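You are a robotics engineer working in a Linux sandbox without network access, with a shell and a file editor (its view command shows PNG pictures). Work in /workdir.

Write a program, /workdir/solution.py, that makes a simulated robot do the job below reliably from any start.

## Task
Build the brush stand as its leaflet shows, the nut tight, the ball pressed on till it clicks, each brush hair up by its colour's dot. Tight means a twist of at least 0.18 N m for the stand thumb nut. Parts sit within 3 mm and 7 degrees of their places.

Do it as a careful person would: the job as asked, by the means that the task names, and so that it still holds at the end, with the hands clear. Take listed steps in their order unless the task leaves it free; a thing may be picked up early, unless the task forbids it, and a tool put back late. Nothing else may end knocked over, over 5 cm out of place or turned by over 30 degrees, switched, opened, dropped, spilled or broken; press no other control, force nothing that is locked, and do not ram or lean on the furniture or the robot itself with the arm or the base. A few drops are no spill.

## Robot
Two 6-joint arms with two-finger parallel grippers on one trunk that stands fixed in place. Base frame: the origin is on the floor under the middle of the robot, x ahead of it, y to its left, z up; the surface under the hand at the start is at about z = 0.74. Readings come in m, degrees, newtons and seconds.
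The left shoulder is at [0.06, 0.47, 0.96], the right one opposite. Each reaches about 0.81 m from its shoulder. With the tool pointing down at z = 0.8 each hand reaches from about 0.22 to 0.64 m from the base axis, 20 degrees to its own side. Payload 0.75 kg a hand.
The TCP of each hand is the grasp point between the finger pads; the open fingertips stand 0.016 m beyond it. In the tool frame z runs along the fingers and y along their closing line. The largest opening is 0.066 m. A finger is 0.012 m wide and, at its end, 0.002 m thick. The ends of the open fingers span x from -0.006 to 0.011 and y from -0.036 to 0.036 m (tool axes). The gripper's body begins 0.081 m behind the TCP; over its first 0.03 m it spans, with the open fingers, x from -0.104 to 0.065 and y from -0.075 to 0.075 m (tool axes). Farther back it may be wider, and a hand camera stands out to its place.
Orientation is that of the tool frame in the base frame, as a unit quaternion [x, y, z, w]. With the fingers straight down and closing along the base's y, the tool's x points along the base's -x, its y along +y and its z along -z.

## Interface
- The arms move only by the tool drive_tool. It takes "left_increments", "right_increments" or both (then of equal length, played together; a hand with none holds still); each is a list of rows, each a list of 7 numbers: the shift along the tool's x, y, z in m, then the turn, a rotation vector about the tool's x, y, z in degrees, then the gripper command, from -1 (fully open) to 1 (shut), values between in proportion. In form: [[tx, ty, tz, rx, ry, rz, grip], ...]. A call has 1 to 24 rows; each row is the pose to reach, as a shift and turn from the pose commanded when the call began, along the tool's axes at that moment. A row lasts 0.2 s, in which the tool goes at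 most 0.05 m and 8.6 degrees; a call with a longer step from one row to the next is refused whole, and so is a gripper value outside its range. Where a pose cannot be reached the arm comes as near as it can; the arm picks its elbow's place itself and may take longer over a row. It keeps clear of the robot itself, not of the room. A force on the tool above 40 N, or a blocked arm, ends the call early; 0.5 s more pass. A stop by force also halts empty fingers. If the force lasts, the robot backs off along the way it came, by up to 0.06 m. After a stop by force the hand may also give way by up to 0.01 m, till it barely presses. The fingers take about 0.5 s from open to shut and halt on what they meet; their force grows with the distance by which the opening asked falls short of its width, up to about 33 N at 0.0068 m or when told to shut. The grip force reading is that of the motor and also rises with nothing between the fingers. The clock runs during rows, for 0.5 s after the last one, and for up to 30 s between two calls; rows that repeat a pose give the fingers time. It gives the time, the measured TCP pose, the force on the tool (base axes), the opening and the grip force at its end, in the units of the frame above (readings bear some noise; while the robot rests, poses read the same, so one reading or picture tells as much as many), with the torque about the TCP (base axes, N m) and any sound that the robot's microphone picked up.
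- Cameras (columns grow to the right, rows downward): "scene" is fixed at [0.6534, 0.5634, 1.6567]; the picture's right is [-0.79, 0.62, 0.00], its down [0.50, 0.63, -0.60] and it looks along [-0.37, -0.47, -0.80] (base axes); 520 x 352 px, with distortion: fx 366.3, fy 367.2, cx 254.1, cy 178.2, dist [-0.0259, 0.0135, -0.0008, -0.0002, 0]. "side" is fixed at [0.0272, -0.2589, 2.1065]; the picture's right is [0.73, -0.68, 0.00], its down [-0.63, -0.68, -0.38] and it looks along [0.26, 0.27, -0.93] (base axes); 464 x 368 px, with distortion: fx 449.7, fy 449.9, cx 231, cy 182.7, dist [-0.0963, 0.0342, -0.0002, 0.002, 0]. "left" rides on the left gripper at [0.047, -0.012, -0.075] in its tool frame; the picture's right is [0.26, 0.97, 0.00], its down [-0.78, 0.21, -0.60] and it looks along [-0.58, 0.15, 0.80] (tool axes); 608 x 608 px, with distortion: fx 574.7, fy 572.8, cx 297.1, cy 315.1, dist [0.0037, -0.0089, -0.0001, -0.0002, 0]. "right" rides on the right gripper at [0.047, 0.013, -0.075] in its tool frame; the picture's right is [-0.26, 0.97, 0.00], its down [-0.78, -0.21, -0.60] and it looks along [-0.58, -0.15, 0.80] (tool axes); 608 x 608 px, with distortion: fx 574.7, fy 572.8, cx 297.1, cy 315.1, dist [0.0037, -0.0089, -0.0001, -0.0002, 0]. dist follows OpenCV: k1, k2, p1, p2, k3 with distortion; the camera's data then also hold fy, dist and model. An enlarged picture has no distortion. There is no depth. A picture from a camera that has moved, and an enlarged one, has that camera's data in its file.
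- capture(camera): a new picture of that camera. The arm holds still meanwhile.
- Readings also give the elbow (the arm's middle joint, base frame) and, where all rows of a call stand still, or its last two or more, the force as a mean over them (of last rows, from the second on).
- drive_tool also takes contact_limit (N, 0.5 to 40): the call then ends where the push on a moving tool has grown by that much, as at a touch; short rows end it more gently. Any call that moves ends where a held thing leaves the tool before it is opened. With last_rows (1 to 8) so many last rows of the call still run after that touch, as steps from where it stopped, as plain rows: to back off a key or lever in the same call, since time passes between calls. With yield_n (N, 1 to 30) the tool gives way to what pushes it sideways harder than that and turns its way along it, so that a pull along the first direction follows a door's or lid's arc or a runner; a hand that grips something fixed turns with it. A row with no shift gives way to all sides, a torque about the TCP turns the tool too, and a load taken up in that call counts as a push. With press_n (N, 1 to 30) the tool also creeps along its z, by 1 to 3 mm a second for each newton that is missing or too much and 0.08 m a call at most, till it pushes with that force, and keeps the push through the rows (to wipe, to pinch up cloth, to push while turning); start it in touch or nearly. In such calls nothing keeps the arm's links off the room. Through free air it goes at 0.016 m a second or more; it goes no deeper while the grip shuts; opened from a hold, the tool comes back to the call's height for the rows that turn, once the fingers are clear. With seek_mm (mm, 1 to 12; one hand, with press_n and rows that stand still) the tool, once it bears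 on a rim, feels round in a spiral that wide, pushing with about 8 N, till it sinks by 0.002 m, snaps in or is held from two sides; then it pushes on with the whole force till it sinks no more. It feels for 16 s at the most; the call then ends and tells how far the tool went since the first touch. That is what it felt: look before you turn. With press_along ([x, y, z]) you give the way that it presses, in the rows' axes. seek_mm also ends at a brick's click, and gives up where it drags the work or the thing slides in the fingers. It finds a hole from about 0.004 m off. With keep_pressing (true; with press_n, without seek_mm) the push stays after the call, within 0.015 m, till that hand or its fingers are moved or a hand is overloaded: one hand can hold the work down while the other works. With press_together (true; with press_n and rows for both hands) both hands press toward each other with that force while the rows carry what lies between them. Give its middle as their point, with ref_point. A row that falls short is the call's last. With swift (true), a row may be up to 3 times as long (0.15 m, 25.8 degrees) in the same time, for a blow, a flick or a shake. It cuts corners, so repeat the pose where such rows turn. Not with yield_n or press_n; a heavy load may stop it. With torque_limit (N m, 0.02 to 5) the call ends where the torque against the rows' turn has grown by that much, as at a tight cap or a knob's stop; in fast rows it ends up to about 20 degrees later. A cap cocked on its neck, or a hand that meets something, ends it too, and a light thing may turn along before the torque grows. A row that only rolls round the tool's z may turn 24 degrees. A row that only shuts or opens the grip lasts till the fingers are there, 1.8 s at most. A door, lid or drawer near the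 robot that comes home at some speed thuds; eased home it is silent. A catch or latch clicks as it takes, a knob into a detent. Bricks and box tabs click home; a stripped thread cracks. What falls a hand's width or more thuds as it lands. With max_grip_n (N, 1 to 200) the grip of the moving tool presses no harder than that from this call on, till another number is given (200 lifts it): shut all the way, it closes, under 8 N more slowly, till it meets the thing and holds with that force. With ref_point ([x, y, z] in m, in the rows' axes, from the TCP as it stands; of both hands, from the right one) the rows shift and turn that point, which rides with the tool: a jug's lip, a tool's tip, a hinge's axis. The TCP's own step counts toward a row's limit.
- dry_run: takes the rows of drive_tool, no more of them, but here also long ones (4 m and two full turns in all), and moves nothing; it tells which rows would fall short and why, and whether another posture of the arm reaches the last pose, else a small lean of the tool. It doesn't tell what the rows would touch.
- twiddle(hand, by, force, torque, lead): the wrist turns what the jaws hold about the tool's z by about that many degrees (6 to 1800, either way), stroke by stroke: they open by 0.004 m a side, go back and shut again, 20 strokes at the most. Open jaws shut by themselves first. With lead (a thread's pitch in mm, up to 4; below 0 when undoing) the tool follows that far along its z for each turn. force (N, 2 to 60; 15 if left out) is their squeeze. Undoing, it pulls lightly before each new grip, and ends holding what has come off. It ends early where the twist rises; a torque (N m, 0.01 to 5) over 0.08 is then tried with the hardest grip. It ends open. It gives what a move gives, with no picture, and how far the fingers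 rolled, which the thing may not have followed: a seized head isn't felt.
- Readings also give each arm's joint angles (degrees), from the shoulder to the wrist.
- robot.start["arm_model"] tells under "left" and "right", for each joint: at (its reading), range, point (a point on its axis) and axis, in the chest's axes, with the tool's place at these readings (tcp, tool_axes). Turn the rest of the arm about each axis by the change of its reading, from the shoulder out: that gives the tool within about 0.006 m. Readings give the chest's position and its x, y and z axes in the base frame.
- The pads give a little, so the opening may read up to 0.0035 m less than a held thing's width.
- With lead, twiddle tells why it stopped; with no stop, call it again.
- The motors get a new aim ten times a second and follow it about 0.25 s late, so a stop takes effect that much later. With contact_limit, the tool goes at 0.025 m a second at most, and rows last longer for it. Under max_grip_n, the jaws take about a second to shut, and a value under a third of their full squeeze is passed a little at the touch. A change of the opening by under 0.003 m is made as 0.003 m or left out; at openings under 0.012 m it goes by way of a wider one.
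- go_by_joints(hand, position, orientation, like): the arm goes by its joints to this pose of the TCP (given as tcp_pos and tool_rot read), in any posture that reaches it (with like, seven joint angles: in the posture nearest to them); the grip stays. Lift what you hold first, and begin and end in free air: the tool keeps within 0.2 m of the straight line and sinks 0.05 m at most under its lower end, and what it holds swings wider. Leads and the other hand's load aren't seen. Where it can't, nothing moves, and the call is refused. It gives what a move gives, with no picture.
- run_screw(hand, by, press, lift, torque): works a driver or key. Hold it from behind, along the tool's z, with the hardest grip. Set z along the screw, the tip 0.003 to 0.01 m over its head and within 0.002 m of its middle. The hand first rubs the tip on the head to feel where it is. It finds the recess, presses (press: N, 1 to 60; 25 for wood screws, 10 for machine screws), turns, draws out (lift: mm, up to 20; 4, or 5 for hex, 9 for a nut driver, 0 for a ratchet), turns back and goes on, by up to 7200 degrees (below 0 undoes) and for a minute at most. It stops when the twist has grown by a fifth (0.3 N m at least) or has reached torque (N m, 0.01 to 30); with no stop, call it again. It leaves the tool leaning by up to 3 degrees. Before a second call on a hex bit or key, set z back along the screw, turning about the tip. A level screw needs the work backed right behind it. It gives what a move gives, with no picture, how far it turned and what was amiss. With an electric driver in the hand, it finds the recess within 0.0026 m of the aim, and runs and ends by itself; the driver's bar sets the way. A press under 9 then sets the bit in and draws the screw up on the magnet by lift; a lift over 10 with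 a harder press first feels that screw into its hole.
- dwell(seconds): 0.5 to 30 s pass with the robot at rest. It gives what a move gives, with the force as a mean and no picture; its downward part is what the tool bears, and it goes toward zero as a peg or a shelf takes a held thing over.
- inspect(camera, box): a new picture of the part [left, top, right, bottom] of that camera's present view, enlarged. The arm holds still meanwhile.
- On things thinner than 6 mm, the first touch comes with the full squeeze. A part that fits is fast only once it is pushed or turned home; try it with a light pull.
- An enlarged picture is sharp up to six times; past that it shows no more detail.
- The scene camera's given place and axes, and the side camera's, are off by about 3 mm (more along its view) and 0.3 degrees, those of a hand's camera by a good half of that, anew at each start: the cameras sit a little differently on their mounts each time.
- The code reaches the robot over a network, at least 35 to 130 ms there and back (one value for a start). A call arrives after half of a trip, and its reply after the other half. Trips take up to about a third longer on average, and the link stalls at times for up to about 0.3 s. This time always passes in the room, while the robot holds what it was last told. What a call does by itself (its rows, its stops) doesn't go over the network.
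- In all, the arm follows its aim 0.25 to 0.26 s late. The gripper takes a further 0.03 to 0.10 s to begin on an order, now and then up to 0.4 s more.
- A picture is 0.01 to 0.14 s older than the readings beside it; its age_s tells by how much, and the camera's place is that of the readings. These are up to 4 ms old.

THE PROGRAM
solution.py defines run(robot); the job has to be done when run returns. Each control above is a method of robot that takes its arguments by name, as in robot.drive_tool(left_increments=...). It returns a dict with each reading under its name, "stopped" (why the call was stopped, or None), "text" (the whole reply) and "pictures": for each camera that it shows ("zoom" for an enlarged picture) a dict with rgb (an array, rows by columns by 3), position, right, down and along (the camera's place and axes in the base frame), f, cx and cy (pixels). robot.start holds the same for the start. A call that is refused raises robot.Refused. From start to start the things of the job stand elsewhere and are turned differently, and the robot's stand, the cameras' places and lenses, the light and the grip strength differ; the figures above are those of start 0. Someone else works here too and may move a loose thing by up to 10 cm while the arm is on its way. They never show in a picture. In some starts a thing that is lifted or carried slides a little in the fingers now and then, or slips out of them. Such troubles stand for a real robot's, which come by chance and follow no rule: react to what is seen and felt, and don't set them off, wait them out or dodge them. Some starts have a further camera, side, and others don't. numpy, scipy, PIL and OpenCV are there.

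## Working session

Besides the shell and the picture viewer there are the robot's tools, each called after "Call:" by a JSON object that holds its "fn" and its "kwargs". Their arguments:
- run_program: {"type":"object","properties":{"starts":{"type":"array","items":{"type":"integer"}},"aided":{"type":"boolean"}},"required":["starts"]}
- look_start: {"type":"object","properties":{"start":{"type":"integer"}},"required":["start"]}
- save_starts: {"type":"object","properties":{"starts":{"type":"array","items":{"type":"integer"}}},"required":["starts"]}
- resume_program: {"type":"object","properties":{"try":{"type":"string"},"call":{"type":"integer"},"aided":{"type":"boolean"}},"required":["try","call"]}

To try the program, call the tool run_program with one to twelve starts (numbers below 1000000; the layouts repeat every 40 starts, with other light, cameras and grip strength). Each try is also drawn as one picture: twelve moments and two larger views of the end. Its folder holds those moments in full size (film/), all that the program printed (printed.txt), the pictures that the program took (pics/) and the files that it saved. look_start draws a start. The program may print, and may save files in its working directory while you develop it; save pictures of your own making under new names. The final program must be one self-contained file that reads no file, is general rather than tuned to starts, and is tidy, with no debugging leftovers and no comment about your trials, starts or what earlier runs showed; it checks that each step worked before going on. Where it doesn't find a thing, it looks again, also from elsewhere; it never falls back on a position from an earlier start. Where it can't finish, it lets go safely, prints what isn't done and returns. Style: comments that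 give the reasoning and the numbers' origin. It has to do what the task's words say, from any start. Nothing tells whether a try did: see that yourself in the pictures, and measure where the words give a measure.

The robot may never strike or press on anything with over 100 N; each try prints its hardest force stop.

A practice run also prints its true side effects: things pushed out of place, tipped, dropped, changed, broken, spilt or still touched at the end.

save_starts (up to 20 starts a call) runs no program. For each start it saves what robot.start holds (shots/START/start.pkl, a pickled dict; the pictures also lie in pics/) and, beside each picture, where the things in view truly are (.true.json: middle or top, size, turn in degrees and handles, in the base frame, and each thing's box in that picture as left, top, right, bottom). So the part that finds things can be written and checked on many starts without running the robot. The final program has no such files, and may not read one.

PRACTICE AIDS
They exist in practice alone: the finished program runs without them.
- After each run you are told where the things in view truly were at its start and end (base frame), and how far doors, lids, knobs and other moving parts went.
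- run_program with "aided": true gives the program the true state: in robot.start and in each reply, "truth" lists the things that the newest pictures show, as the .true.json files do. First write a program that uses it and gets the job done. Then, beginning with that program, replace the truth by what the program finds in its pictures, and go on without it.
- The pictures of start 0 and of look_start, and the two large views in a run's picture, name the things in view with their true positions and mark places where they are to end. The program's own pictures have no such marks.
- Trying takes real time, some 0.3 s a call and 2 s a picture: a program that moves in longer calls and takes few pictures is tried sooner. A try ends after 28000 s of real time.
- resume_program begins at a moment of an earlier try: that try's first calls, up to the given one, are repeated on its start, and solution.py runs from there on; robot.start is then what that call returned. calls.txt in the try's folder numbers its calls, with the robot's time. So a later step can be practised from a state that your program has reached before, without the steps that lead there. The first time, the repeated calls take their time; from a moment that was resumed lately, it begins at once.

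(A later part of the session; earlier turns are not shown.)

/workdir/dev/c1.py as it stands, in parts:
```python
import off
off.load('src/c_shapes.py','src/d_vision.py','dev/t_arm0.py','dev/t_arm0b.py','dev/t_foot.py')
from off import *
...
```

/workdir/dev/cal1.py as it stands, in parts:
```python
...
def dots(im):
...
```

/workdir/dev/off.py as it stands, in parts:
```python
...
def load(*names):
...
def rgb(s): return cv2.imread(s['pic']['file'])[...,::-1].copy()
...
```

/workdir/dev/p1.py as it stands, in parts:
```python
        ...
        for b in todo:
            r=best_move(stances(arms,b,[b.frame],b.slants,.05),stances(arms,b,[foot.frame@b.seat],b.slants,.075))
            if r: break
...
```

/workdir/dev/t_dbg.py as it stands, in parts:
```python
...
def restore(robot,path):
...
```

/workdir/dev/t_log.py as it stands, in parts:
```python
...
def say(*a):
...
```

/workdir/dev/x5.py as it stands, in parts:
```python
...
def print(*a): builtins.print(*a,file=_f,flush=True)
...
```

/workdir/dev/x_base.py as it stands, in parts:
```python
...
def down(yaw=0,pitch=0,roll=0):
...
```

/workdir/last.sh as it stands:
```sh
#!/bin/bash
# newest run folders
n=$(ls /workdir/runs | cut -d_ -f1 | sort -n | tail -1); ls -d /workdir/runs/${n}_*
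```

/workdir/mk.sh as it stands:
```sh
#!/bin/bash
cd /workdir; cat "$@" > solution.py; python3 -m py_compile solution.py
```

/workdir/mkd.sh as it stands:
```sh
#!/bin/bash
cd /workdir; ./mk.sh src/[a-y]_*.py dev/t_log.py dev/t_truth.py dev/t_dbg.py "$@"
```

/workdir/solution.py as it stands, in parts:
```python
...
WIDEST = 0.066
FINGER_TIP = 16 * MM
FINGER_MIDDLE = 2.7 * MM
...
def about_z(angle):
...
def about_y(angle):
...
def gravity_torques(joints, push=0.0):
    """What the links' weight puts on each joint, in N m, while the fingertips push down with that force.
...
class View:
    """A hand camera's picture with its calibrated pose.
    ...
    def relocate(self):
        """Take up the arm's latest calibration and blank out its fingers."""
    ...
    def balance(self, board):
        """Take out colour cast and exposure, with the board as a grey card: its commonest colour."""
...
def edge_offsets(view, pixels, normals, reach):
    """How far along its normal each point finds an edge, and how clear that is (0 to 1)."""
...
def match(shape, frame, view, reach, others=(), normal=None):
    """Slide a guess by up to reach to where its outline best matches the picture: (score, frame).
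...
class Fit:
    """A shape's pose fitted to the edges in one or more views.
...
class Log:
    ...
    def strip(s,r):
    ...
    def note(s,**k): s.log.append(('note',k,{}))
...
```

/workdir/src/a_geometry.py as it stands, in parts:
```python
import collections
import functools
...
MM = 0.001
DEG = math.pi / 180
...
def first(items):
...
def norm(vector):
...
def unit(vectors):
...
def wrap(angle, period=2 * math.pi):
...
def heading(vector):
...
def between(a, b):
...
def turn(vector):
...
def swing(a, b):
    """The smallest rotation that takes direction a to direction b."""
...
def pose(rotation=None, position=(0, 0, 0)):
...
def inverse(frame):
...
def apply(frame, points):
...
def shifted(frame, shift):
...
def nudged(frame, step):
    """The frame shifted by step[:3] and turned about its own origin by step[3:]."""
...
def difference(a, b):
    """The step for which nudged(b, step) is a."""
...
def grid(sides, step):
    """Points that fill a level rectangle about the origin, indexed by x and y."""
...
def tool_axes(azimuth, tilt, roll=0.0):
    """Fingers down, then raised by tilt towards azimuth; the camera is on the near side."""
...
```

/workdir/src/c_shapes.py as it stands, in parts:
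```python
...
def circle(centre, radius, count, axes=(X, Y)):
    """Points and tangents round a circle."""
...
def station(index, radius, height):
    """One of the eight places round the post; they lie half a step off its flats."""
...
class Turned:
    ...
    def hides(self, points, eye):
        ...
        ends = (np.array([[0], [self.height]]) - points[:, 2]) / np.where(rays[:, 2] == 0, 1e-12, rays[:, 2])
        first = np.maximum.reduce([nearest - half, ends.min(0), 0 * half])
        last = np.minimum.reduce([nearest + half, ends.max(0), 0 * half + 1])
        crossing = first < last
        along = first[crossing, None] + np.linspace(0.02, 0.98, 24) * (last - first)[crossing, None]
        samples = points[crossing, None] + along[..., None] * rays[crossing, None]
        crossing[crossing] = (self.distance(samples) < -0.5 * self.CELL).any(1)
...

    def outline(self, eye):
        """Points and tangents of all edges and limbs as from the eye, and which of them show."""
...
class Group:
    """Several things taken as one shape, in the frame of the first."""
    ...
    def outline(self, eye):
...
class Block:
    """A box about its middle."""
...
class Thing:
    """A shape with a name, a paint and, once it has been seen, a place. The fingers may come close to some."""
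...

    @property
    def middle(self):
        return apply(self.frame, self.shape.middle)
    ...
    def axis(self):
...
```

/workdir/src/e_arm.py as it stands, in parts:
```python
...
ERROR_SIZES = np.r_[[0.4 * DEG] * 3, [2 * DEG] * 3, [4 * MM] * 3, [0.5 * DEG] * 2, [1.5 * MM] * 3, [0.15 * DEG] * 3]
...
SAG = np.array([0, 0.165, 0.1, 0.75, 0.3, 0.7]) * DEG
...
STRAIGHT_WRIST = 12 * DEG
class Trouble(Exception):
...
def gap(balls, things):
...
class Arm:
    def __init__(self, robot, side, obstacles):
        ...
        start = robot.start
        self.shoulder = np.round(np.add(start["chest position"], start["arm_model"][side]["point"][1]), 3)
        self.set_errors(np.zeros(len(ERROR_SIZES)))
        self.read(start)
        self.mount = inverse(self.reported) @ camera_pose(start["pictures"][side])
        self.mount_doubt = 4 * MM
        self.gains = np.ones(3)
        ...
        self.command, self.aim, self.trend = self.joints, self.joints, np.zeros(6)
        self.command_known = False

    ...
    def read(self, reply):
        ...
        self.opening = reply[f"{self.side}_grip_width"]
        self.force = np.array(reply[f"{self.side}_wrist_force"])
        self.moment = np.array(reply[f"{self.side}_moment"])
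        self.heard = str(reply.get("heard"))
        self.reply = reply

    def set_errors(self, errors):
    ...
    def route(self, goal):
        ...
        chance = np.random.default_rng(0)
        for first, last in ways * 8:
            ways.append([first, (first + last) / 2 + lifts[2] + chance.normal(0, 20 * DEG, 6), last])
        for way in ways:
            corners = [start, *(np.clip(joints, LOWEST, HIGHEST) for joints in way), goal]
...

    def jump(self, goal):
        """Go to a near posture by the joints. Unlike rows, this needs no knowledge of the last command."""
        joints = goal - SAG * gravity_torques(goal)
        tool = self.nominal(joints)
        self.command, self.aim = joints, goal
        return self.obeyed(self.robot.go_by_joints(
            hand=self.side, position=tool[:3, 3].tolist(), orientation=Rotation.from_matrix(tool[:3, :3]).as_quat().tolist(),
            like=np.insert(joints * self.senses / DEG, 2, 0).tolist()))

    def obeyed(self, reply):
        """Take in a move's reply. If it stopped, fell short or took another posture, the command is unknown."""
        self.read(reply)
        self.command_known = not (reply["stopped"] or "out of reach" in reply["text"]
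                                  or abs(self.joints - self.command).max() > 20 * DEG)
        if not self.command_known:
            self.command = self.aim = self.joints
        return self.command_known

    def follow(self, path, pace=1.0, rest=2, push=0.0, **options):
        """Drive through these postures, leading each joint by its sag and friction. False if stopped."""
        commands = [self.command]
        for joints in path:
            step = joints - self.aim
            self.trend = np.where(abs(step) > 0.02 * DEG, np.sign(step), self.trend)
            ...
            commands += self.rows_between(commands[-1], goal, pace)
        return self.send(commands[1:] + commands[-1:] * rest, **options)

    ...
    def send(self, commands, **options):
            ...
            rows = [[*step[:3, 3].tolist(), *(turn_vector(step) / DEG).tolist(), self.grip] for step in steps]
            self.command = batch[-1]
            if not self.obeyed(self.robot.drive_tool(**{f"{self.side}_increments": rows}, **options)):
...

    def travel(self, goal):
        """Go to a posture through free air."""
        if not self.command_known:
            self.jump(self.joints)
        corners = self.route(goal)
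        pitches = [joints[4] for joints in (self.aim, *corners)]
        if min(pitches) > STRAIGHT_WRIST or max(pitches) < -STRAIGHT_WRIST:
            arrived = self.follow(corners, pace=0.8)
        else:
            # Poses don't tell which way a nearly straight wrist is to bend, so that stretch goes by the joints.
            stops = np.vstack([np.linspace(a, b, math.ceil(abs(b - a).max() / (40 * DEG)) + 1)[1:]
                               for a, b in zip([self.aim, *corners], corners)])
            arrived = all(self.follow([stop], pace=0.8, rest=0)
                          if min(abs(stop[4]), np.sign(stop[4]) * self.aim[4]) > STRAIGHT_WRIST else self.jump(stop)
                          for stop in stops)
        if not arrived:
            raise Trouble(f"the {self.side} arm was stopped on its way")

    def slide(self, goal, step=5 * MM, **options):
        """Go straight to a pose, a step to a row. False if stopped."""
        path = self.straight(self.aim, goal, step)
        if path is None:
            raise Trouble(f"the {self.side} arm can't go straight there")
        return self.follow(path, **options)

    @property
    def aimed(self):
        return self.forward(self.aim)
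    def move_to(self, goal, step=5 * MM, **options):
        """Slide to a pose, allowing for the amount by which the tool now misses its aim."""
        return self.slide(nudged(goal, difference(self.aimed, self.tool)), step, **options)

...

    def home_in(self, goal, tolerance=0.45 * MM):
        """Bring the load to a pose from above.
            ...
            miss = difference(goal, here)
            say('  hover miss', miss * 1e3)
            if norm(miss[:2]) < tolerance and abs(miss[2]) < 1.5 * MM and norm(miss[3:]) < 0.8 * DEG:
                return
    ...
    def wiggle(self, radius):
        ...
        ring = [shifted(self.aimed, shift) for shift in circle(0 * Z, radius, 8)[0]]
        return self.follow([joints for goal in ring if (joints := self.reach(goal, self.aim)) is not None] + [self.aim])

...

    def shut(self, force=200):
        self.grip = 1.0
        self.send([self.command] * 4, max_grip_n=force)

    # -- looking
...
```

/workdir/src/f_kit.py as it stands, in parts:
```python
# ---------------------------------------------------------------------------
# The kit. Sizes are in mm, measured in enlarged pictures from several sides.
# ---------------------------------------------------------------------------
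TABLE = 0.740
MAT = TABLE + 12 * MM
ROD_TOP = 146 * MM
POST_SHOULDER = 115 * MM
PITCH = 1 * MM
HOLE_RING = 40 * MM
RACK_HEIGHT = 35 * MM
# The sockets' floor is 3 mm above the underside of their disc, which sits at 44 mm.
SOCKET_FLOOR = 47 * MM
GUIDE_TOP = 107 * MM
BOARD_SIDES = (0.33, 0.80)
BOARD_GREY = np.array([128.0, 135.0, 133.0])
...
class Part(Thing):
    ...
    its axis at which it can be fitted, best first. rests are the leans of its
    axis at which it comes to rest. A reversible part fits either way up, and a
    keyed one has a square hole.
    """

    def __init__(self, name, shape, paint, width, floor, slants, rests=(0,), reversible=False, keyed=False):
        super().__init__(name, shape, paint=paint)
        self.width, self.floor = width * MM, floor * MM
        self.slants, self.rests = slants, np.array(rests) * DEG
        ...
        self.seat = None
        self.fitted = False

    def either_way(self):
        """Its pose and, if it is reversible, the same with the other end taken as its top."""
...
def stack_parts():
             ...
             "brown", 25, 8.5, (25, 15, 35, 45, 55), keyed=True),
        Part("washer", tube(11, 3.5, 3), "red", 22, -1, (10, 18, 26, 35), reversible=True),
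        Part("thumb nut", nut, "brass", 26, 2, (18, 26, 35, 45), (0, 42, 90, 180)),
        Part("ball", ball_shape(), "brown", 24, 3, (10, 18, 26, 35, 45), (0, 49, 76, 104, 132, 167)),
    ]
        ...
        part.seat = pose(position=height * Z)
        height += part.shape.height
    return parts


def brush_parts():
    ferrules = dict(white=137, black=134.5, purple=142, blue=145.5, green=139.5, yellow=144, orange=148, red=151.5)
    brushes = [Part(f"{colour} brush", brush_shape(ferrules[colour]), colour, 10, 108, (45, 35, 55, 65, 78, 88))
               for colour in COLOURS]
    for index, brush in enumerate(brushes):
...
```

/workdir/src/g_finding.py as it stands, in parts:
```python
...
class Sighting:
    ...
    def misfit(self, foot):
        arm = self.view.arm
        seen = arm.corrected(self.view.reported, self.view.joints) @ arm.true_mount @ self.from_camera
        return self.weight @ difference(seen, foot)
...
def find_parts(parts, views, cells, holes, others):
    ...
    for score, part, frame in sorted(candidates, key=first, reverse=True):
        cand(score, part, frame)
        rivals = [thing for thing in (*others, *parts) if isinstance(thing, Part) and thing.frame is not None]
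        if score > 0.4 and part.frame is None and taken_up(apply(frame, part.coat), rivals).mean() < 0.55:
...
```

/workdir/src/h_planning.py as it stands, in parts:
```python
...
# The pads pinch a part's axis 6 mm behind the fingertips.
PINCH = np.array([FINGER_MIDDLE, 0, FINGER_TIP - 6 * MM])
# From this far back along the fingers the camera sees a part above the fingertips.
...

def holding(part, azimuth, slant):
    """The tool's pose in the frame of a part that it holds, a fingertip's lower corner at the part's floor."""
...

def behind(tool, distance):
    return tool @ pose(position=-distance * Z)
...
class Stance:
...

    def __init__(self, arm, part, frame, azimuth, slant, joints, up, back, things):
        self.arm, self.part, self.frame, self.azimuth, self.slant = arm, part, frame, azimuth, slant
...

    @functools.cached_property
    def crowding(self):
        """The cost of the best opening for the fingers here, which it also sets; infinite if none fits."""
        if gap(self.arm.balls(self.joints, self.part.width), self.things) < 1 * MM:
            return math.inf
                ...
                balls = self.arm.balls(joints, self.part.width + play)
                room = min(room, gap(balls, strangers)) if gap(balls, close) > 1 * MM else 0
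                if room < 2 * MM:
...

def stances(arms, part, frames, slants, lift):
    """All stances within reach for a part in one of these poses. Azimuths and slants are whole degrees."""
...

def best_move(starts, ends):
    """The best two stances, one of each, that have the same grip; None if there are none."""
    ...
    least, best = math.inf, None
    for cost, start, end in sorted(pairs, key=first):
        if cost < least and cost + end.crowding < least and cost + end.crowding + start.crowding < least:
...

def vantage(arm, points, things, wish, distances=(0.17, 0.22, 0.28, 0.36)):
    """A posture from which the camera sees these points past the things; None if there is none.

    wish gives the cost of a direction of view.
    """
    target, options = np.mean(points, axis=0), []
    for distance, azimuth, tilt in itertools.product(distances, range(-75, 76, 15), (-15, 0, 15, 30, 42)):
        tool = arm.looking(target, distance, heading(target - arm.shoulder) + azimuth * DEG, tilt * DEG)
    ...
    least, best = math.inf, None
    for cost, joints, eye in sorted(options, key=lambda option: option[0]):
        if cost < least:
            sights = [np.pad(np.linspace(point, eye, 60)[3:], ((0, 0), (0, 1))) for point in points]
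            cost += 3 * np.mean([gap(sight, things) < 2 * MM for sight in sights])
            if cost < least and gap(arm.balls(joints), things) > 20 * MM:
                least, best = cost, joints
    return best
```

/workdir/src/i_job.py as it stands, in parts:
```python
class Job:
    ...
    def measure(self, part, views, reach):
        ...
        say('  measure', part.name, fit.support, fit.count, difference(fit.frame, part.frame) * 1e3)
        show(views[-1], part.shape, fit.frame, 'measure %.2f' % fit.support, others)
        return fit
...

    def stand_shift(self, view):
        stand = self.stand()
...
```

Call:
{"fn": "resume_program", "kwargs": {"try": "023_start3", "call": 604, "aided": true}}

```text
start 3: the program ran to its end; ended at 1061 s after 62 calls; force stops 0; side effects: none; picture: runs/030_start3/film.png
truly, at the start (base frame, m): brush stand foot middle [0.465, 0.01, 0.825], turned -90.0 degrees; drip dish middle [0.36, 0.185, 0.76], turned -90.0 degrees; short sleeve middle [0.466, 0.244, 0.759], turned -91.0 degrees; socket disc middle [0.317, 0.39, 0.763], turned 142.0 degrees; long sleeve middle [0.621, 0.242, 0.751], turned 89.0 degrees; guide disc middle [0.537, 0.332, 0.761], turned -93.0 degrees; fibre washer middle [0.325, 0.055, 0.761], turned -90.0 degrees; red-handled brush middle [0.467, -0.219, 0.847], turned -90.0 degrees; orange-handled brush middle [0.377, -0.275, 0.847], turned -90.0 degrees; yellow-handled brush middle [0.465, -0.329, 0.847], turned -90.0 degrees; green-handled brush middle [0.377, -0.163, 0.847], turned -90.0 degrees; blue-handled brush middle [0.377, -0.327, 0.847], turned -90.0 degrees; purple-handled brush middle [0.467, -0.163, 0.847], turned -90.0 degrees; black-handled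 brush middle [0.377, -0.219, 0.847], turned -90.0 degrees; white-handled brush middle [0.465, -0.273, 0.847], turned -90.0 degrees; stand thumb nut middle [0.325, -0.01, 0.759], turned -90.0 degrees
truly, at the end (base frame, m): brush stand foot middle [0.466, 0.01, 0.825], turned -91.0 degrees; drip dish middle [0.466, 0.01, 0.774], turned 179.0 degrees; socket disc middle [0.466, 0.01, 0.807], turned -94.0 degrees; long sleeve middle [0.466, 0.01, 0.835], turned -52.0 degrees; guide disc middle [0.466, 0.01, 0.861], turned -95.0 degrees; fibre washer middle [0.465, 0.01, 0.871], turned -151.0 degrees; red-handled brush middle [0.467, -0.219, 0.847], turned -90.0 degrees; orange-handled brush middle [0.377, -0.275, 0.847], turned -90.0 degrees; yellow-handled brush middle [0.465, -0.329, 0.847], turned -90.0 degrees; blue-handled brush middle [0.377, -0.327, 0.847], turned -90.0 degrees; purple-handled brush middle [0.467, -0.163, 0.847], turned -90.0 degrees; black-handled brush middle [0.377, -0.219, 0.847], turned -90.0 degrees; white-handled brush middle [0.465, -0.273, 0.847], turned -90.0 degrees; stand thumb nut middle [0.466, 0.01, 0.88], turned -176.0 degrees; ball knob middle [0.279, 0.076, 0.763], turned 66.0 degrees; brush stand board middle [0.435, 0.01, 0.764], turned -90.0 degrees
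```

```bash
cd /workdir && cut -c1-260 $(./last.sh)/out.txt
```

```text
[1] 0 0.03 True turned -29.8 [-7.7  7.7  0.3] [ 0.15 -0.01 -0.01] []
[4] 0 0.06 True turned -30.4 [-4.7  3.5  2. ] [ 0.2   0.05 -0.02] []
[7] 0 0.1 True turned -30.2 [-12.2  11.3  -0.4] [-0.09 -0.28  0.04] []
[10] [('humb nut', -174.0)]
[12] 10 0.06 True turned -29.6 [-11.1  12.3  -0.5] [-0.08 -0.32  0.04] []
[16] 10 0.1 True turned -29.8 [-11.3  11.7  -0.3] [-0.08 -0.36  0.11] []
[20] 10 0.15 True turned -29.7 [-12.8  13.2   1.2] [-0.09 -0.36  0.02] []
[24] 10 0.2 True turned -29.9 [-12.7  12.8   1. ] [-0.1  -0.34  0.04] []
[27] [('humb nut', -174.0)]
[29] STOPPED drive_tool stopped in row 3 (left hand): the torque grew by the amount asked; the commanded pose is now the measured one
[29] 200 0.1 False turned -1.9 [-8.   9.6 -0.2] [-0.25 -0.13 -0.17] []
[34] 200 0.15 True turned -29.1 [-12.2  12.4  -0.6] [-0.04 -0.28  0.23] []
[38] STOPPED drive_tool stopped in row 3 (left hand): the torque grew by the amount asked; the commanded pose is now the measured one
[38] 200 0.2 False turned -2.7 [-10.2  10.9  -0.4] [-0.28 -0.14 -0.18] []
[43] 200 0.25 True turned -29.1 [-13.   13.2   0.9] [-0.01 -0.34  0.2 ] []
[47] 200 0.3 True turned -28.8 [-12.2  13.7  -0.1] [-0.07 -0.32  0.27] []
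[51] 200 0.35 True turned -29.1 [-13.2  13.9   0. ] [-0.05 -0.31  0.25] []
[55] 200 0.4 True turned -28.9 [-13.7  12.5   0. ] [-0.1  -0.35  0.25] []
[59] 200 0.5 True turned -29.0 [-11.7  13.5   1. ] [-0.08 -0.34  0.23] []
[62] [('humb nut', -176.0)]
```

```bash
cd /workdir && cat > dev/t10.py <<'E'
def main(robot):
    job=restore(robot,'/workdir/runs/023_start3/ck_tight.pkl')
    nut=job.stack[6]; arm,o=job.arms
    c=(arm.aimed@arm.in_hand)[:3,3]; seat=job.foot.frame@nut.seat; az=heading(c-arm.shoulder); arm.load=None
    def yaw(): arm.look(); return [t['yaw'] for t in robot.log[-1][2]['truth'] if 'nut' in t['name']]
    def txt(): return [l for l in arm.reply['text'].split('\n') if not l.startswith(('left','right','chest','time'))]
    for floor,slant in ((2,18),(-2.5,18),(2,35),(-2.5,35),(-2.5,55),(2,9),(-2.5,9)):
        nut.floor=floor*MM; g=seat@holding(nut,az+15*DEG,slant*DEG)
        arm.slide(g,8*MM); arm.move_to(g); home=arm.aim.copy()
        for force in (0,200,200):
            if force: arm.shut(force)
            M=[]
            for k in range(3):
                arm.follow(arm.arc(arm.aim,c,-10*DEG),rest=0); M.append(arm.moment[2])
            say(floor,slant,force,np.array(M),arm.opening,((arm.tool@pose(position=PINCH))[:2,3]-c[:2])*1e3,force and yaw())
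            arm.open(.036); arm.follow([home])
    for tq in (.1,.18,.25,.4):
        arm.read(robot.twiddle(hand='left',by=90,force=60,torque=tq,lead=1)); say('twiddle',tq,txt(),yaw())
E
./mkd.sh dev/t10.py
```

```text
(no output)
```

Call:
{"fn": "resume_program", "kwargs": {"try": "023_start3", "call": 604, "aided": true}}

```text
start 3: the program crashed; ended at 1043 s after 84 calls; force stops 0; side effects: none; picture: runs/031_start3/film.png
truly, at the start (base frame, m): brush stand foot middle [0.465, 0.01, 0.825], turned -90.0 degrees; drip dish middle [0.36, 0.185, 0.76], turned -90.0 degrees; short sleeve middle [0.466, 0.244, 0.759], turned -91.0 degrees; socket disc middle [0.317, 0.39, 0.763], turned 142.0 degrees; long sleeve middle [0.621, 0.242, 0.751], turned 89.0 degrees; guide disc middle [0.537, 0.332, 0.761], turned -93.0 degrees; fibre washer middle [0.325, 0.055, 0.761], turned -90.0 degrees; red-handled brush middle [0.467, -0.219, 0.847], turned -90.0 degrees; orange-handled brush middle [0.377, -0.275, 0.847], turned -90.0 degrees; yellow-handled brush middle [0.465, -0.329, 0.847], turned -90.0 degrees; green-handled brush middle [0.377, -0.163, 0.847], turned -90.0 degrees; blue-handled brush middle [0.377, -0.327, 0.847], turned -90.0 degrees; purple-handled brush middle [0.467, -0.163, 0.847], turned -90.0 degrees; black-handled brush middle [0.377, -0.219, 0.847], turned -90.0 degrees; white-handled brush middle [0.465, -0.273, 0.847], turned -90.0 degrees; stand thumb nut middle [0.325, -0.01, 0.759], turned -90.0 degrees
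truly, at the end (base frame, m): brush stand foot middle [0.466, 0.01, 0.825], turned -91.0 degrees; drip dish middle [0.466, 0.01, 0.774], turned 179.0 degrees; socket disc middle [0.466, 0.01, 0.807], turned -94.0 degrees; long sleeve middle [0.466, 0.01, 0.835], turned -52.0 degrees; guide disc middle [0.466, 0.01, 0.861], turned -95.0 degrees; fibre washer middle [0.465, 0.01, 0.871], turned -151.0 degrees; red-handled brush middle [0.467, -0.219, 0.847], turned -90.0 degrees; orange-handled brush middle [0.377, -0.275, 0.847], turned -90.0 degrees; yellow-handled brush middle [0.465, -0.329, 0.847], turned -90.0 degrees; blue-handled brush middle [0.377, -0.327, 0.847], turned -90.0 degrees; purple-handled brush middle [0.467, -0.163, 0.847], turned -90.0 degrees; black-handled brush middle [0.377, -0.219, 0.847], turned -90.0 degrees; white-handled brush middle [0.465, -0.273, 0.847], turned -90.0 degrees; stand thumb nut middle [0.466, 0.01, 0.88], turned -176.0 degrees; ball knob middle [0.279, 0.076, 0.763], turned 66.0 degrees; brush stand board middle [0.435, 0.01, 0.764], turned -90.0 degrees
Traceback (most recent call last):
  File "solution.py", line 1649, in run
    try: main(robot)
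         ~~~~^^^^^^^
  File "solution.py", line 1703, in main
    arm.slide(g,8*MM); arm.move_to(g); home=arm.aim.copy()
    ~~~~~~~~~^^^^^^^^
  File "solution.py", line 868, in slide
    raise Trouble(f"the {self.side} arm can't go straight there")
<run_path>.Trouble: the left arm can't go straight there
```

```bash
cd /workdir && cut -c1-330 $(./last.sh)/out.txt
```

```text
[5] 2 18 0 [-0.03 -0.02  0.04] 0.0356 [-0.53 -0.95] 0
[12] 2 18 200 [0.17 0.18 0.25] 0.0244 [1.52 2.08] [-175.0]
[19] 2 18 200 [0.22 0.22 0.27] 0.0244 [1.49 2.38] [-175.0]
[26] -2.5 18 0 [-0.02  0.02  0.04] 0.0354 [0.21 0.31] 0
[33] -2.5 18 200 [0.17 0.15 0.25] 0.0244 [1.39 2.15] [-175.0]
[40] -2.5 18 200 [0.18 0.2  0.27] 0.0244 [1.01 2.84] [-175.0]
[47] 2 35 0 [0.03 0.01 0.03] 0.0363 [-1.86  0.61] 0
[54] 2 35 200 [0.16 0.17 0.25] 0.0242 [1.06 2.77] [-176.0]
[61] 2 35 200 [0.16 0.19 0.25] 0.0244 [0.72 3.34] [-176.0]
[68] -2.5 35 0 [0.03 0.   0.02] 0.0363 [1.89 0.89] 0
[75] -2.5 35 200 [0.12 0.17 0.22] 0.0244 [1.43 1.58] [-176.0]
[82] -2.5 35 200 [0.16 0.13 0.26] 0.0244 [1.97 1.26] [-176.0]
```

```bash
cd /workdir && cat > dev/t10.py <<'E'
def main(robot):
    job=restore(robot,'/workdir/runs/023_start3/ck_tight.pkl')
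    nut=job.stack[6]; arm,o=job.arms
    c=(arm.aimed@arm.in_hand)[:3,3]; seat=job.foot.frame@nut.seat; az=heading(c-arm.shoulder); arm.load=None
    def yaw(): arm.look(); return [t['yaw'] for t in robot.log[-1][2]['truth'] if 'nut' in t['name']]
    def txt(): return [l for l in arm.reply['text'].split('\n') if not l.startswith(('left','right','chest','time'))]
    nut.floor=-2*MM; g=seat@holding(nut,az,8*DEG)
    arm.follow([arm.reach(seat@holding(nut,az+30*DEG,18*DEG)),arm.reach(seat@holding(nut,az,18*DEG))]); arm.slide(g,3*MM); arm.move_to(g); home=arm.aim.copy()
    for force in (0,10,20,200):
        if force: arm.shut(force)
        M=[]
        for k in range(4): arm.send([arm.command+np.eye(6)[5]*5*DEG]); M.append(arm.moment@arm.tool[:3,2])
        for s in (.5,.5,1,3): arm.read(robot.dwell(seconds=s)); M.append(arm.moment@arm.tool[:3,2])
        say(force,np.array(M),arm.opening,arm.reply['left_finger_force'],yaw()); arm.open(.036); arm.follow([home])
    for lim in (.1,.15,.2,.25,.3):
        arm.shut(); ok=arm.send([arm.command+np.eye(6)[5]*k*3*DEG for k in range(1,8)],torque_limit=lim)
        say(lim,ok,arm.moment@arm.tool[:3,2],yaw()); arm.open(.036); arm.jump(home)
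    for tq in (.1,.18,.25,.4):
        arm.read(robot.twiddle(hand='left',by=40,force=60,torque=tq,lead=1)); say('twiddle',tq,txt(),arm.moment,yaw()); arm.jump(home)
    say([t for t in robot.log[-2][2]['truth'] if 'nut' in t['name']])
E
./mkd.sh dev/t10.py
```

```text
(no output)
```

Call:
{"fn": "resume_program", "kwargs": {"try": "023_start3", "call": 604, "aided": true}}

```text
start 3: the program ran to its end; ended at 1094 s after 87 calls; force stops 0; side effects: none; picture: runs/032_start3/film.png
truly, at the start (base frame, m): brush stand foot middle [0.465, 0.01, 0.825], turned -90.0 degrees; drip dish middle [0.36, 0.185, 0.76], turned -90.0 degrees; short sleeve middle [0.466, 0.244, 0.759], turned -91.0 degrees; socket disc middle [0.317, 0.39, 0.763], turned 142.0 degrees; long sleeve middle [0.621, 0.242, 0.751], turned 89.0 degrees; guide disc middle [0.537, 0.332, 0.761], turned -93.0 degrees; fibre washer middle [0.325, 0.055, 0.761], turned -90.0 degrees; red-handled brush middle [0.467, -0.219, 0.847], turned -90.0 degrees; orange-handled brush middle [0.377, -0.275, 0.847], turned -90.0 degrees; yellow-handled brush middle [0.465, -0.329, 0.847], turned -90.0 degrees; green-handled brush middle [0.377, -0.163, 0.847], turned -90.0 degrees; blue-handled brush middle [0.377, -0.327, 0.847], turned -90.0 degrees; purple-handled brush middle [0.467, -0.163, 0.847], turned -90.0 degrees; black-handled brush middle [0.377, -0.219, 0.847], turned -90.0 degrees; white-handled brush middle [0.465, -0.273, 0.847], turned -90.0 degrees; stand thumb nut middle [0.325, -0.01, 0.759], turned -90.0 degrees
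truly, at the end (base frame, m): brush stand foot middle [0.466, 0.01, 0.825], turned -91.0 degrees; drip dish middle [0.466, 0.01, 0.774], turned 179.0 degrees; socket disc middle [0.466, 0.01, 0.807], turned -93.0 degrees; long sleeve middle [0.466, 0.011, 0.835], turned -50.0 degrees; guide disc middle [0.466, 0.01, 0.861], turned -93.0 degrees; fibre washer middle [0.465, 0.01, 0.871], turned -150.0 degrees; red-handled brush middle [0.467, -0.219, 0.847], turned -90.0 degrees; orange-handled brush middle [0.377, -0.275, 0.847], turned -90.0 degrees; yellow-handled brush middle [0.465, -0.329, 0.847], turned -90.0 degrees; blue-handled brush middle [0.377, -0.327, 0.847], turned -90.0 degrees; purple-handled brush middle [0.467, -0.163, 0.847], turned -90.0 degrees; black-handled brush middle [0.377, -0.219, 0.847], turned -90.0 degrees; white-handled brush middle [0.465, -0.273, 0.847], turned -90.0 degrees; stand thumb nut middle [0.466, 0.01, 0.88], turned -175.0 degrees; ball knob middle [0.279, 0.076, 0.763], turned 66.0 degrees; brush stand board middle [0.435, 0.01, 0.764], turned -90.0 degrees
```

```bash
cd /workdir && cut -c1-430 $(./last.sh)/out.txt
```

```text
[12] 0 [-0.04 -0.02 -0.04 -0.03 -0.04 -0.03 -0.03  0.02] 0.0356 0 [-174.0]
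[24] 10 [-0.06 -0.12 -0.04 -0.09 -0.02 -0.05 -0.03 -0.02] 0.024 9.4 [-174.0]
[36] 20 [-0.11 -0.13 -0.13 -0.07 -0.04 -0.08 -0.02 -0.04] 0.0238 18 [-174.0]
[48] 200 [-0.23 -0.31 -0.24 -0.2  -0.2  -0.11 -0.19 -0.14] 0.0235 32.7 [-174.0]
[52] STOPPED drive_tool stopped in row 3 (left hand): the torque grew by the amount asked; the commanded pose is now the measured one
[53] 0.1 False 0.2042 [-174.0]
[57] STOPPED drive_tool stopped in row 3 (left hand): the torque grew by the amount asked; the commanded pose is now the measured one
[58] 0.15 False 0.05061 [-174.0]
[62] STOPPED drive_tool stopped in row 4 (left hand): the torque grew by the amount asked; the commanded pose is now the measured one
[63] 0.2 False 0.1348 [-174.0]
[67] STOPPED drive_tool stopped in row 4 (left hand): the torque grew by the amount asked; the commanded pose is now the measured one
[68] 0.25 False 0.1463 [-174.0]
[73] 0.3 True -0.1118 [-175.0]
[76] STOPPED twiddle the twist at the wrist rose to the torque asked for
[77] twiddle 0.1 ['fingers rolled: 0.0', 'strokes: 2', 'stopped: the twist at the wrist rose to the torque asked for'] [-0.03 -0.19 -0.02] [-174.0]
[79] STOPPED twiddle the twist at the wrist rose to the torque asked for
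[80] twiddle 0.18 ['fingers rolled: 0.0', 'strokes: 2', 'stopped: the twist at the wrist rose to the torque asked for'] [ 0.21  0.19 -0.02] [-173.0]
[82] STOPPED twiddle the twist at the wrist rose to the torque asked for
[83] twiddle 0.25 ['fingers rolled: 11.0', 'strokes: 2', 'stopped: the twist at the wrist rose to the torque asked for'] [-0.3  -0.13 -0.03] [-174.0]
[86] twiddle 0.4 ['fingers rolled: 40.0', 'strokes: 1'] [0.03 0.1  0.02] [-175.0]
[87] [{'name': 'stand thumb nut', 'centre': [0.466, 0.01, 0.88], 'size': [0.026, 0.026, 0.014], 'yaw': -175.0, 'tilt': 0, 'foot_top_z': [0.873, 0.887]}]
```

```bash
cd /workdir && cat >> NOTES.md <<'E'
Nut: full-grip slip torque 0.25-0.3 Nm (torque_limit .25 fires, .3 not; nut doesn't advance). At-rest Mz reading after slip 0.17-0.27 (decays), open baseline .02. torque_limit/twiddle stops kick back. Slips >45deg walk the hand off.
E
cp -r src /tmp/src_old && rm src/i_job.py && python - <<'E'
import re
def sub(f,a,b,n=1):
    s=open('src/'+f).read(); assert s.count(a)>=1,(f,a); open('src/'+f,'w').write(s.replace(a,b) if n==0 else s.replace(a,b,n))
def cut(f,a,b,new):
    s=open('src/'+f).read(); i=s.index(a); j=s.index(b,i) if b else len(s); open('src/'+f,'w').write(s[:i]+new+s[j:])
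f='e_arm.py'
sub(f,'''        self.set_errors(np.zeros(len(ERROR_SIZES)))
''','''        self.set_errors(np.zeros(len(ERROR_SIZES)))
        self.heard_snap = False
''')
sub(f,'''        self.force = np.array(reply[f"{self.side}_wrist_force"])
        self.moment = np.array(reply[f"{self.side}_moment"])
        self.heard = str(reply.get("heard"))
        self.reply = reply
''','''        self.twist = reply[f"{self.side}_moment"][2]
        self.heard_snap |= "snap" in str(reply.get("heard"))
''')
sub(f,'''        for first, last in ways * 8:
            ways.append([first, (first + last) / 2 + lifts[2] + chance.normal(0, 20 * DEG, 6), last])
''','''        for early, late in ways * 8:
            ways.append([early, (early + late) / 2 + lifts[2] + chance.normal(0, 20 * DEG, 6), late])
''')
cut(f,'    def jump(self','    def follow','''    def jump(self, goal):
        """Go to a near posture by the joints. Unlike rows, this needs no knowledge of the last command."""
        joints = goal - SAG * gravity_torques(goal)
        tool = self.nominal(joints)
        self.check(joints, self.robot.go_by_joints(
            hand=self.side, position=tool[:3, 3].tolist(), orientation=Rotation.from_matrix(tool[:3, :3]).as_quat().tolist(),
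            like=np.insert(joints * self.senses / DEG, 2, 0).tolist()))
        self.aim, self.command_known = goal, True

    def check(self, command, reply):
        """Take in a move's reply. If it stopped, fell short or took another posture, the command is unknown."""
        self.read(reply)
        self.command = command
        if reply["stopped"] or "out of reach" in reply["text"] or abs(self.joints - command).max() > 20 * DEG:
            self.command, self.aim, self.command_known = self.joints, self.joints, False
            raise Trouble(reply["stopped"] or f"the {self.side} arm did not get there")

''')
sub(f,'''sag and friction. False if stopped."""''','''sag and friction.

        push is a force with which the fingertips are to bear down.
        """''')
sub(f,'        return self.send(commands[1:]','        self.send(commands[1:]')
cut(f,'            self.command = batch[-1]','    def travel','''            self.check(batch[-1], self.robot.drive_tool(**{f"{self.side}_increments": rows}, **options))

''')
cut(f,'    def travel','    @property\n    def aimed','''    def travel(self, goal):
        """Go to a posture through free air."""
        if not self.command_known:
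            self.jump(self.joints)
        if np.allclose(goal, self.aim):
            return
        corners = self.route(goal)
        pitches = [joints[4] for joints in (self.aim, *corners)]
        if min(pitches) > STRAIGHT_WRIST or max(pitches) < -STRAIGHT_WRIST:
            self.follow(corners, pace=0.8)
            return
        # Poses don't tell which way a nearly straight wrist is to bend, so that stretch goes by the joints.
        for a, b in zip([self.aim, *corners], corners):
            for stop in np.linspace(a, b, math.ceil(abs(b - a).max() / (40 * DEG)) + 1)[1:]:
                if min(abs(stop[4]), np.sign(stop[4]) * self.aim[4]) > STRAIGHT_WRIST:
                    self.follow([stop], pace=0.8, rest=0)
                else:
                    self.jump(stop)

    def slide(self, goal, step=5 * MM, **options):
        """Go straight to a pose, a step to a row."""
        path = self.straight(self.aim, goal, step)
        if path is None:
            raise Trouble(f"the {self.side} arm can't go straight there")
        self.follow(path, **options)

''')
sub(f,'return self.slide(','self.slide(',0)
sub(f,'return self.follow([joints for','self.follow([joints for')
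sub(f,'def home_in(self, goal, tolerance=0.45 * MM):','def home_in(self, goal, tolerance):')
sub(f,"            say('  hover miss', miss * 1e3)\n",'')
sub(f,"if norm(miss[:2]) < tolerance and abs(miss[2]) < 1.5 * MM and norm(miss[3:]) < 0.8 * DEG:","if max(norm(miss[:2]) / tolerance, abs(miss[2]) / (2.5 * MM), norm(miss[3:]) / (1.5 * DEG)) < 0.4 + 0.07 * attempt:")
sub(f,'''    def shut(self, force=200):
        self.grip = 1.0
        self.send([self.command] * 4, max_grip_n=force)
''','''    def shut(self):
        self.grip = 1.0
        self.send([self.command] * 4)

    def holds(self, part):
        """Whether the shut fingers stand as wide as the part; their pads give by up to 3.5 mm."""
        return self.grip == 1 and -4.5 * MM < self.opening - part.width < 1.5 * MM
''')
sub('c_shapes.py','''        first = np.maximum.reduce([nearest - half, ends.min(0), 0 * half])
        last = np.minimum.reduce([nearest + half, ends.max(0), 0 * half + 1])
        crossing = first < last
        along = first[crossing, None] + np.linspace(0.02, 0.98, 24) * (last - first)[crossing, None]
''','''        enters = np.maximum.reduce([nearest - half, ends.min(0), 0 * half])
        leaves = np.minimum.reduce([nearest + half, ends.max(0), 0 * half + 1])
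        crossing = enters < leaves
        along = enters[crossing, None] + np.linspace(0.02, 0.98, 24) * (leaves - enters)[crossing, None]
''')
f='f_kit.py'
sub(f,'''    axis at which it comes to rest. A reversible part fits either way up, and a
    keyed one has a square hole.
''','''    axis at which it comes to rest. drop is how far above its seat it is let go.
    A reversible part fits either way up, and a keyed one has a square hole.
''')
sub(f,'rests=(0,), reversible','rests=(0,), drop=0, reversible')
sub(f,'self.width, self.floor = width * MM, floor * MM','self.width, self.floor, self.drop = width * MM, floor * MM, drop * MM')
sub(f,'        self.fitted = False\n','        self.fitted = False\n        self.doubtful = not self.slender\n')
sub(f,'22, -1, (10, 18, 26, 35), reversible','22, -1, (10, 18, 26, 35), drop=2.2, reversible')
sub(f,'(0, 42, 90, 180)),','(0, 42, 90, 180), drop=5.6),')
sub(f,'(0, 49, 76, 104, 132, 167)),','(0, 49, 76, 104, 132, 167), drop=2),')
sub(f,'''        height += part.shape.height
    return parts''','''        height += part.shape.height
    # The ball does not reach the nut, for its hole is only 9 mm deep.
    parts[-1].seat = pose(position=(ROD_TOP - 9 * MM) * Z)
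    return parts''')
sub(f,'''colour, 10, 108, (45, 35, 55, 65, 78, 88))
               for colour in COLOURS]''','''colour, 10, 108, (45, 35, 55, 65, 78, 88),
                    (0, 89), drop=2) for colour in COLOURS]''')
sub(f,'ROD_TOP = 146','TIGHT = 0.18\nROD_TOP = 146')
sub(f,'PITCH = 1 * MM\n',''); sub(f,'RACK_HEIGHT = 35 * MM\n',''); sub(f,'GUIDE_TOP = 107 * MM\n','')
f='g_finding.py'
sub(f,'        cand(score, part, frame)\n','')
open('src/'+f,'a').write('''def aligned(part, frame, view, reach, others):
    """A guess slid to match one view: along the ground or, if that is seen edge on, across the line of sight."""
    steep = unit(apply(frame, part.shape.middle) - view.eye)[2] < -0.3 and not part.slender
    shift = (match(part.shape, frame, view, reach, others, Z if steep else None)[1] - frame)[:3, 3]
    # A brush's sides tell nothing about a shift along it.
    return shifted(frame, shift - part.slender * (shift @ frame[:3, 2]) * frame[:3, 2])


def examine(part, guess, views, others):
    """A part's pose from enlarged views, begun from a guess.

    All views together give its place. Its lean shows only in details finer than
    their calibration, so each way of resting is tried on each view by itself.
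    """
    def score(frame):
        fits = [Fit(shape, match(shape, frame, view, 2.5 * MM, others)[1], [view], [1 * MM] * 3 + [1e-4, 1e-4, 2 * DEG],
                    others, reach=4) for view in views]
        return sum(fit.hits - 0.5 * fit.count for fit in fits)

    shape = part.shape
    free = max((Fit(shape, aligned(part, guess, view, 12 * MM, others), views, [4 * MM] * 3 + [5 * DEG] * 3, others, reach=14)
                for view in views), key=lambda fit: fit.hits).frame
    if part.slender:
        return free
    middle = apply(free, shape.middle)
    frames = [pose(rotation, middle) @ pose(position=-shape.middle) for rotation in rest_turns(part, 15)]
    # It may also lean on something, as the free fit has it; a ring of eight holes leaves that unsure by 45 degrees.
    odd = [free] + [free @ pose(about_z(45 * DEG))] * part.keyed
    best = max([(score(frame), frame) for frame in frames] + [(score(frame) - 12, frame) for frame in odd], key=first)[1]
    return Fit(shape, best, views, [2 * MM] * 3 + [1e-4, 1e-4, 3 * DEG], others, reach=10).frame


''')
f='h_planning.py'
cut(f,'def holding','def behind','''def holding(part, azimuth, slant, shallow=False):
    """The tool's pose in the frame of a part that it holds, a fingertip's lower corner at the part's floor.

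    In a shallow grip that corner stays 1.3 mm inside the part, so that one lying flat can be taken.
    """
    sine, cosine = abs(math.sin(slant)), abs(math.cos(slant))
    depth = (part.shape.radius - 1.3 * MM - 5.6 * MM * cosine) / max(sine, 0.5) if shallow and part.slender else PINCH
    height = (max(part.floor, 1.3 * MM) if shallow else part.floor) + depth * cosine + 5.6 * MM * sine
    return pose(tool_axes(azimuth, slant), height * Z) @ pose(position=(-FINGER_MIDDLE, 0, depth - FINGER_TIP))


''')
sub(f,'PINCH = np.array([FINGER_MIDDLE, 0, FINGER_TIP - 6 * MM])','PINCH = 6 * MM')
cut(f,'    def __init__(self, arm, part, frame, azimuth','    @functools','''    def __init__(self, arm, part, frame, grip, joints, up, back, things):
        self.arm, self.part, self.frame = arm, part, frame
        self.azimuth, self.slant, self.shallow = grip
        self.hold = holding(part, self.azimuth * DEG, self.slant * DEG, self.shallow)
        self.joints, self.above, self.behind = joints, up[-1], back[-1]
        self.path, self.things = [joints, *back, *up], things
        self.strain = strain(self.path)
        self.opening = None

''')
sub(f,'''        if gap(self.arm.balls(self.joints, self.part.width), self.things) < 1 * MM:''','''        # In a shallow grip the fingertips are meant to touch the ground.
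        margin = -0.8 * MM if self.shallow else 1 * MM
        if gap(self.arm.balls(self.joints, self.part.width), self.things) < margin:''')
sub(f,'if gap(balls, close) > 1 * MM else 0','if gap(balls, close) > margin else 0')
cut(f,'def stances','def best_move','''def headroom(part, frame, things):
    """How far above this pose a part is clear, by 3 mm, of the post or hole that it stands on or in."""
    tops = ground(frame[:3, 3] + grid((18 * MM, 18 * MM), 3 * MM), things)[..., 2]
    return max(tops.max() - apply(frame, part.shape.skin)[:, 2].min(), 0) + 3 * MM


def stances(arms, part, frames, slants, shallow=False):
    """All stances within reach for a part in one of these poses. Azimuths and slants are whole degrees."""
    found, things = [], [thing for thing in arms[0].obstacles() if thing is not part]
    for frame in frames:
        lift = max(headroom(part, frame, things) + 14 * MM, 30 * MM)
        for slant, azimuth in itertools.product(slants, range(0, 360, 10)):
            tool = frame @ holding(part, azimuth * DEG, slant * DEG, shallow)
            for arm in arms if tool[2, 2] < 0.05 else ():
                for joints in arm.solutions(tool):
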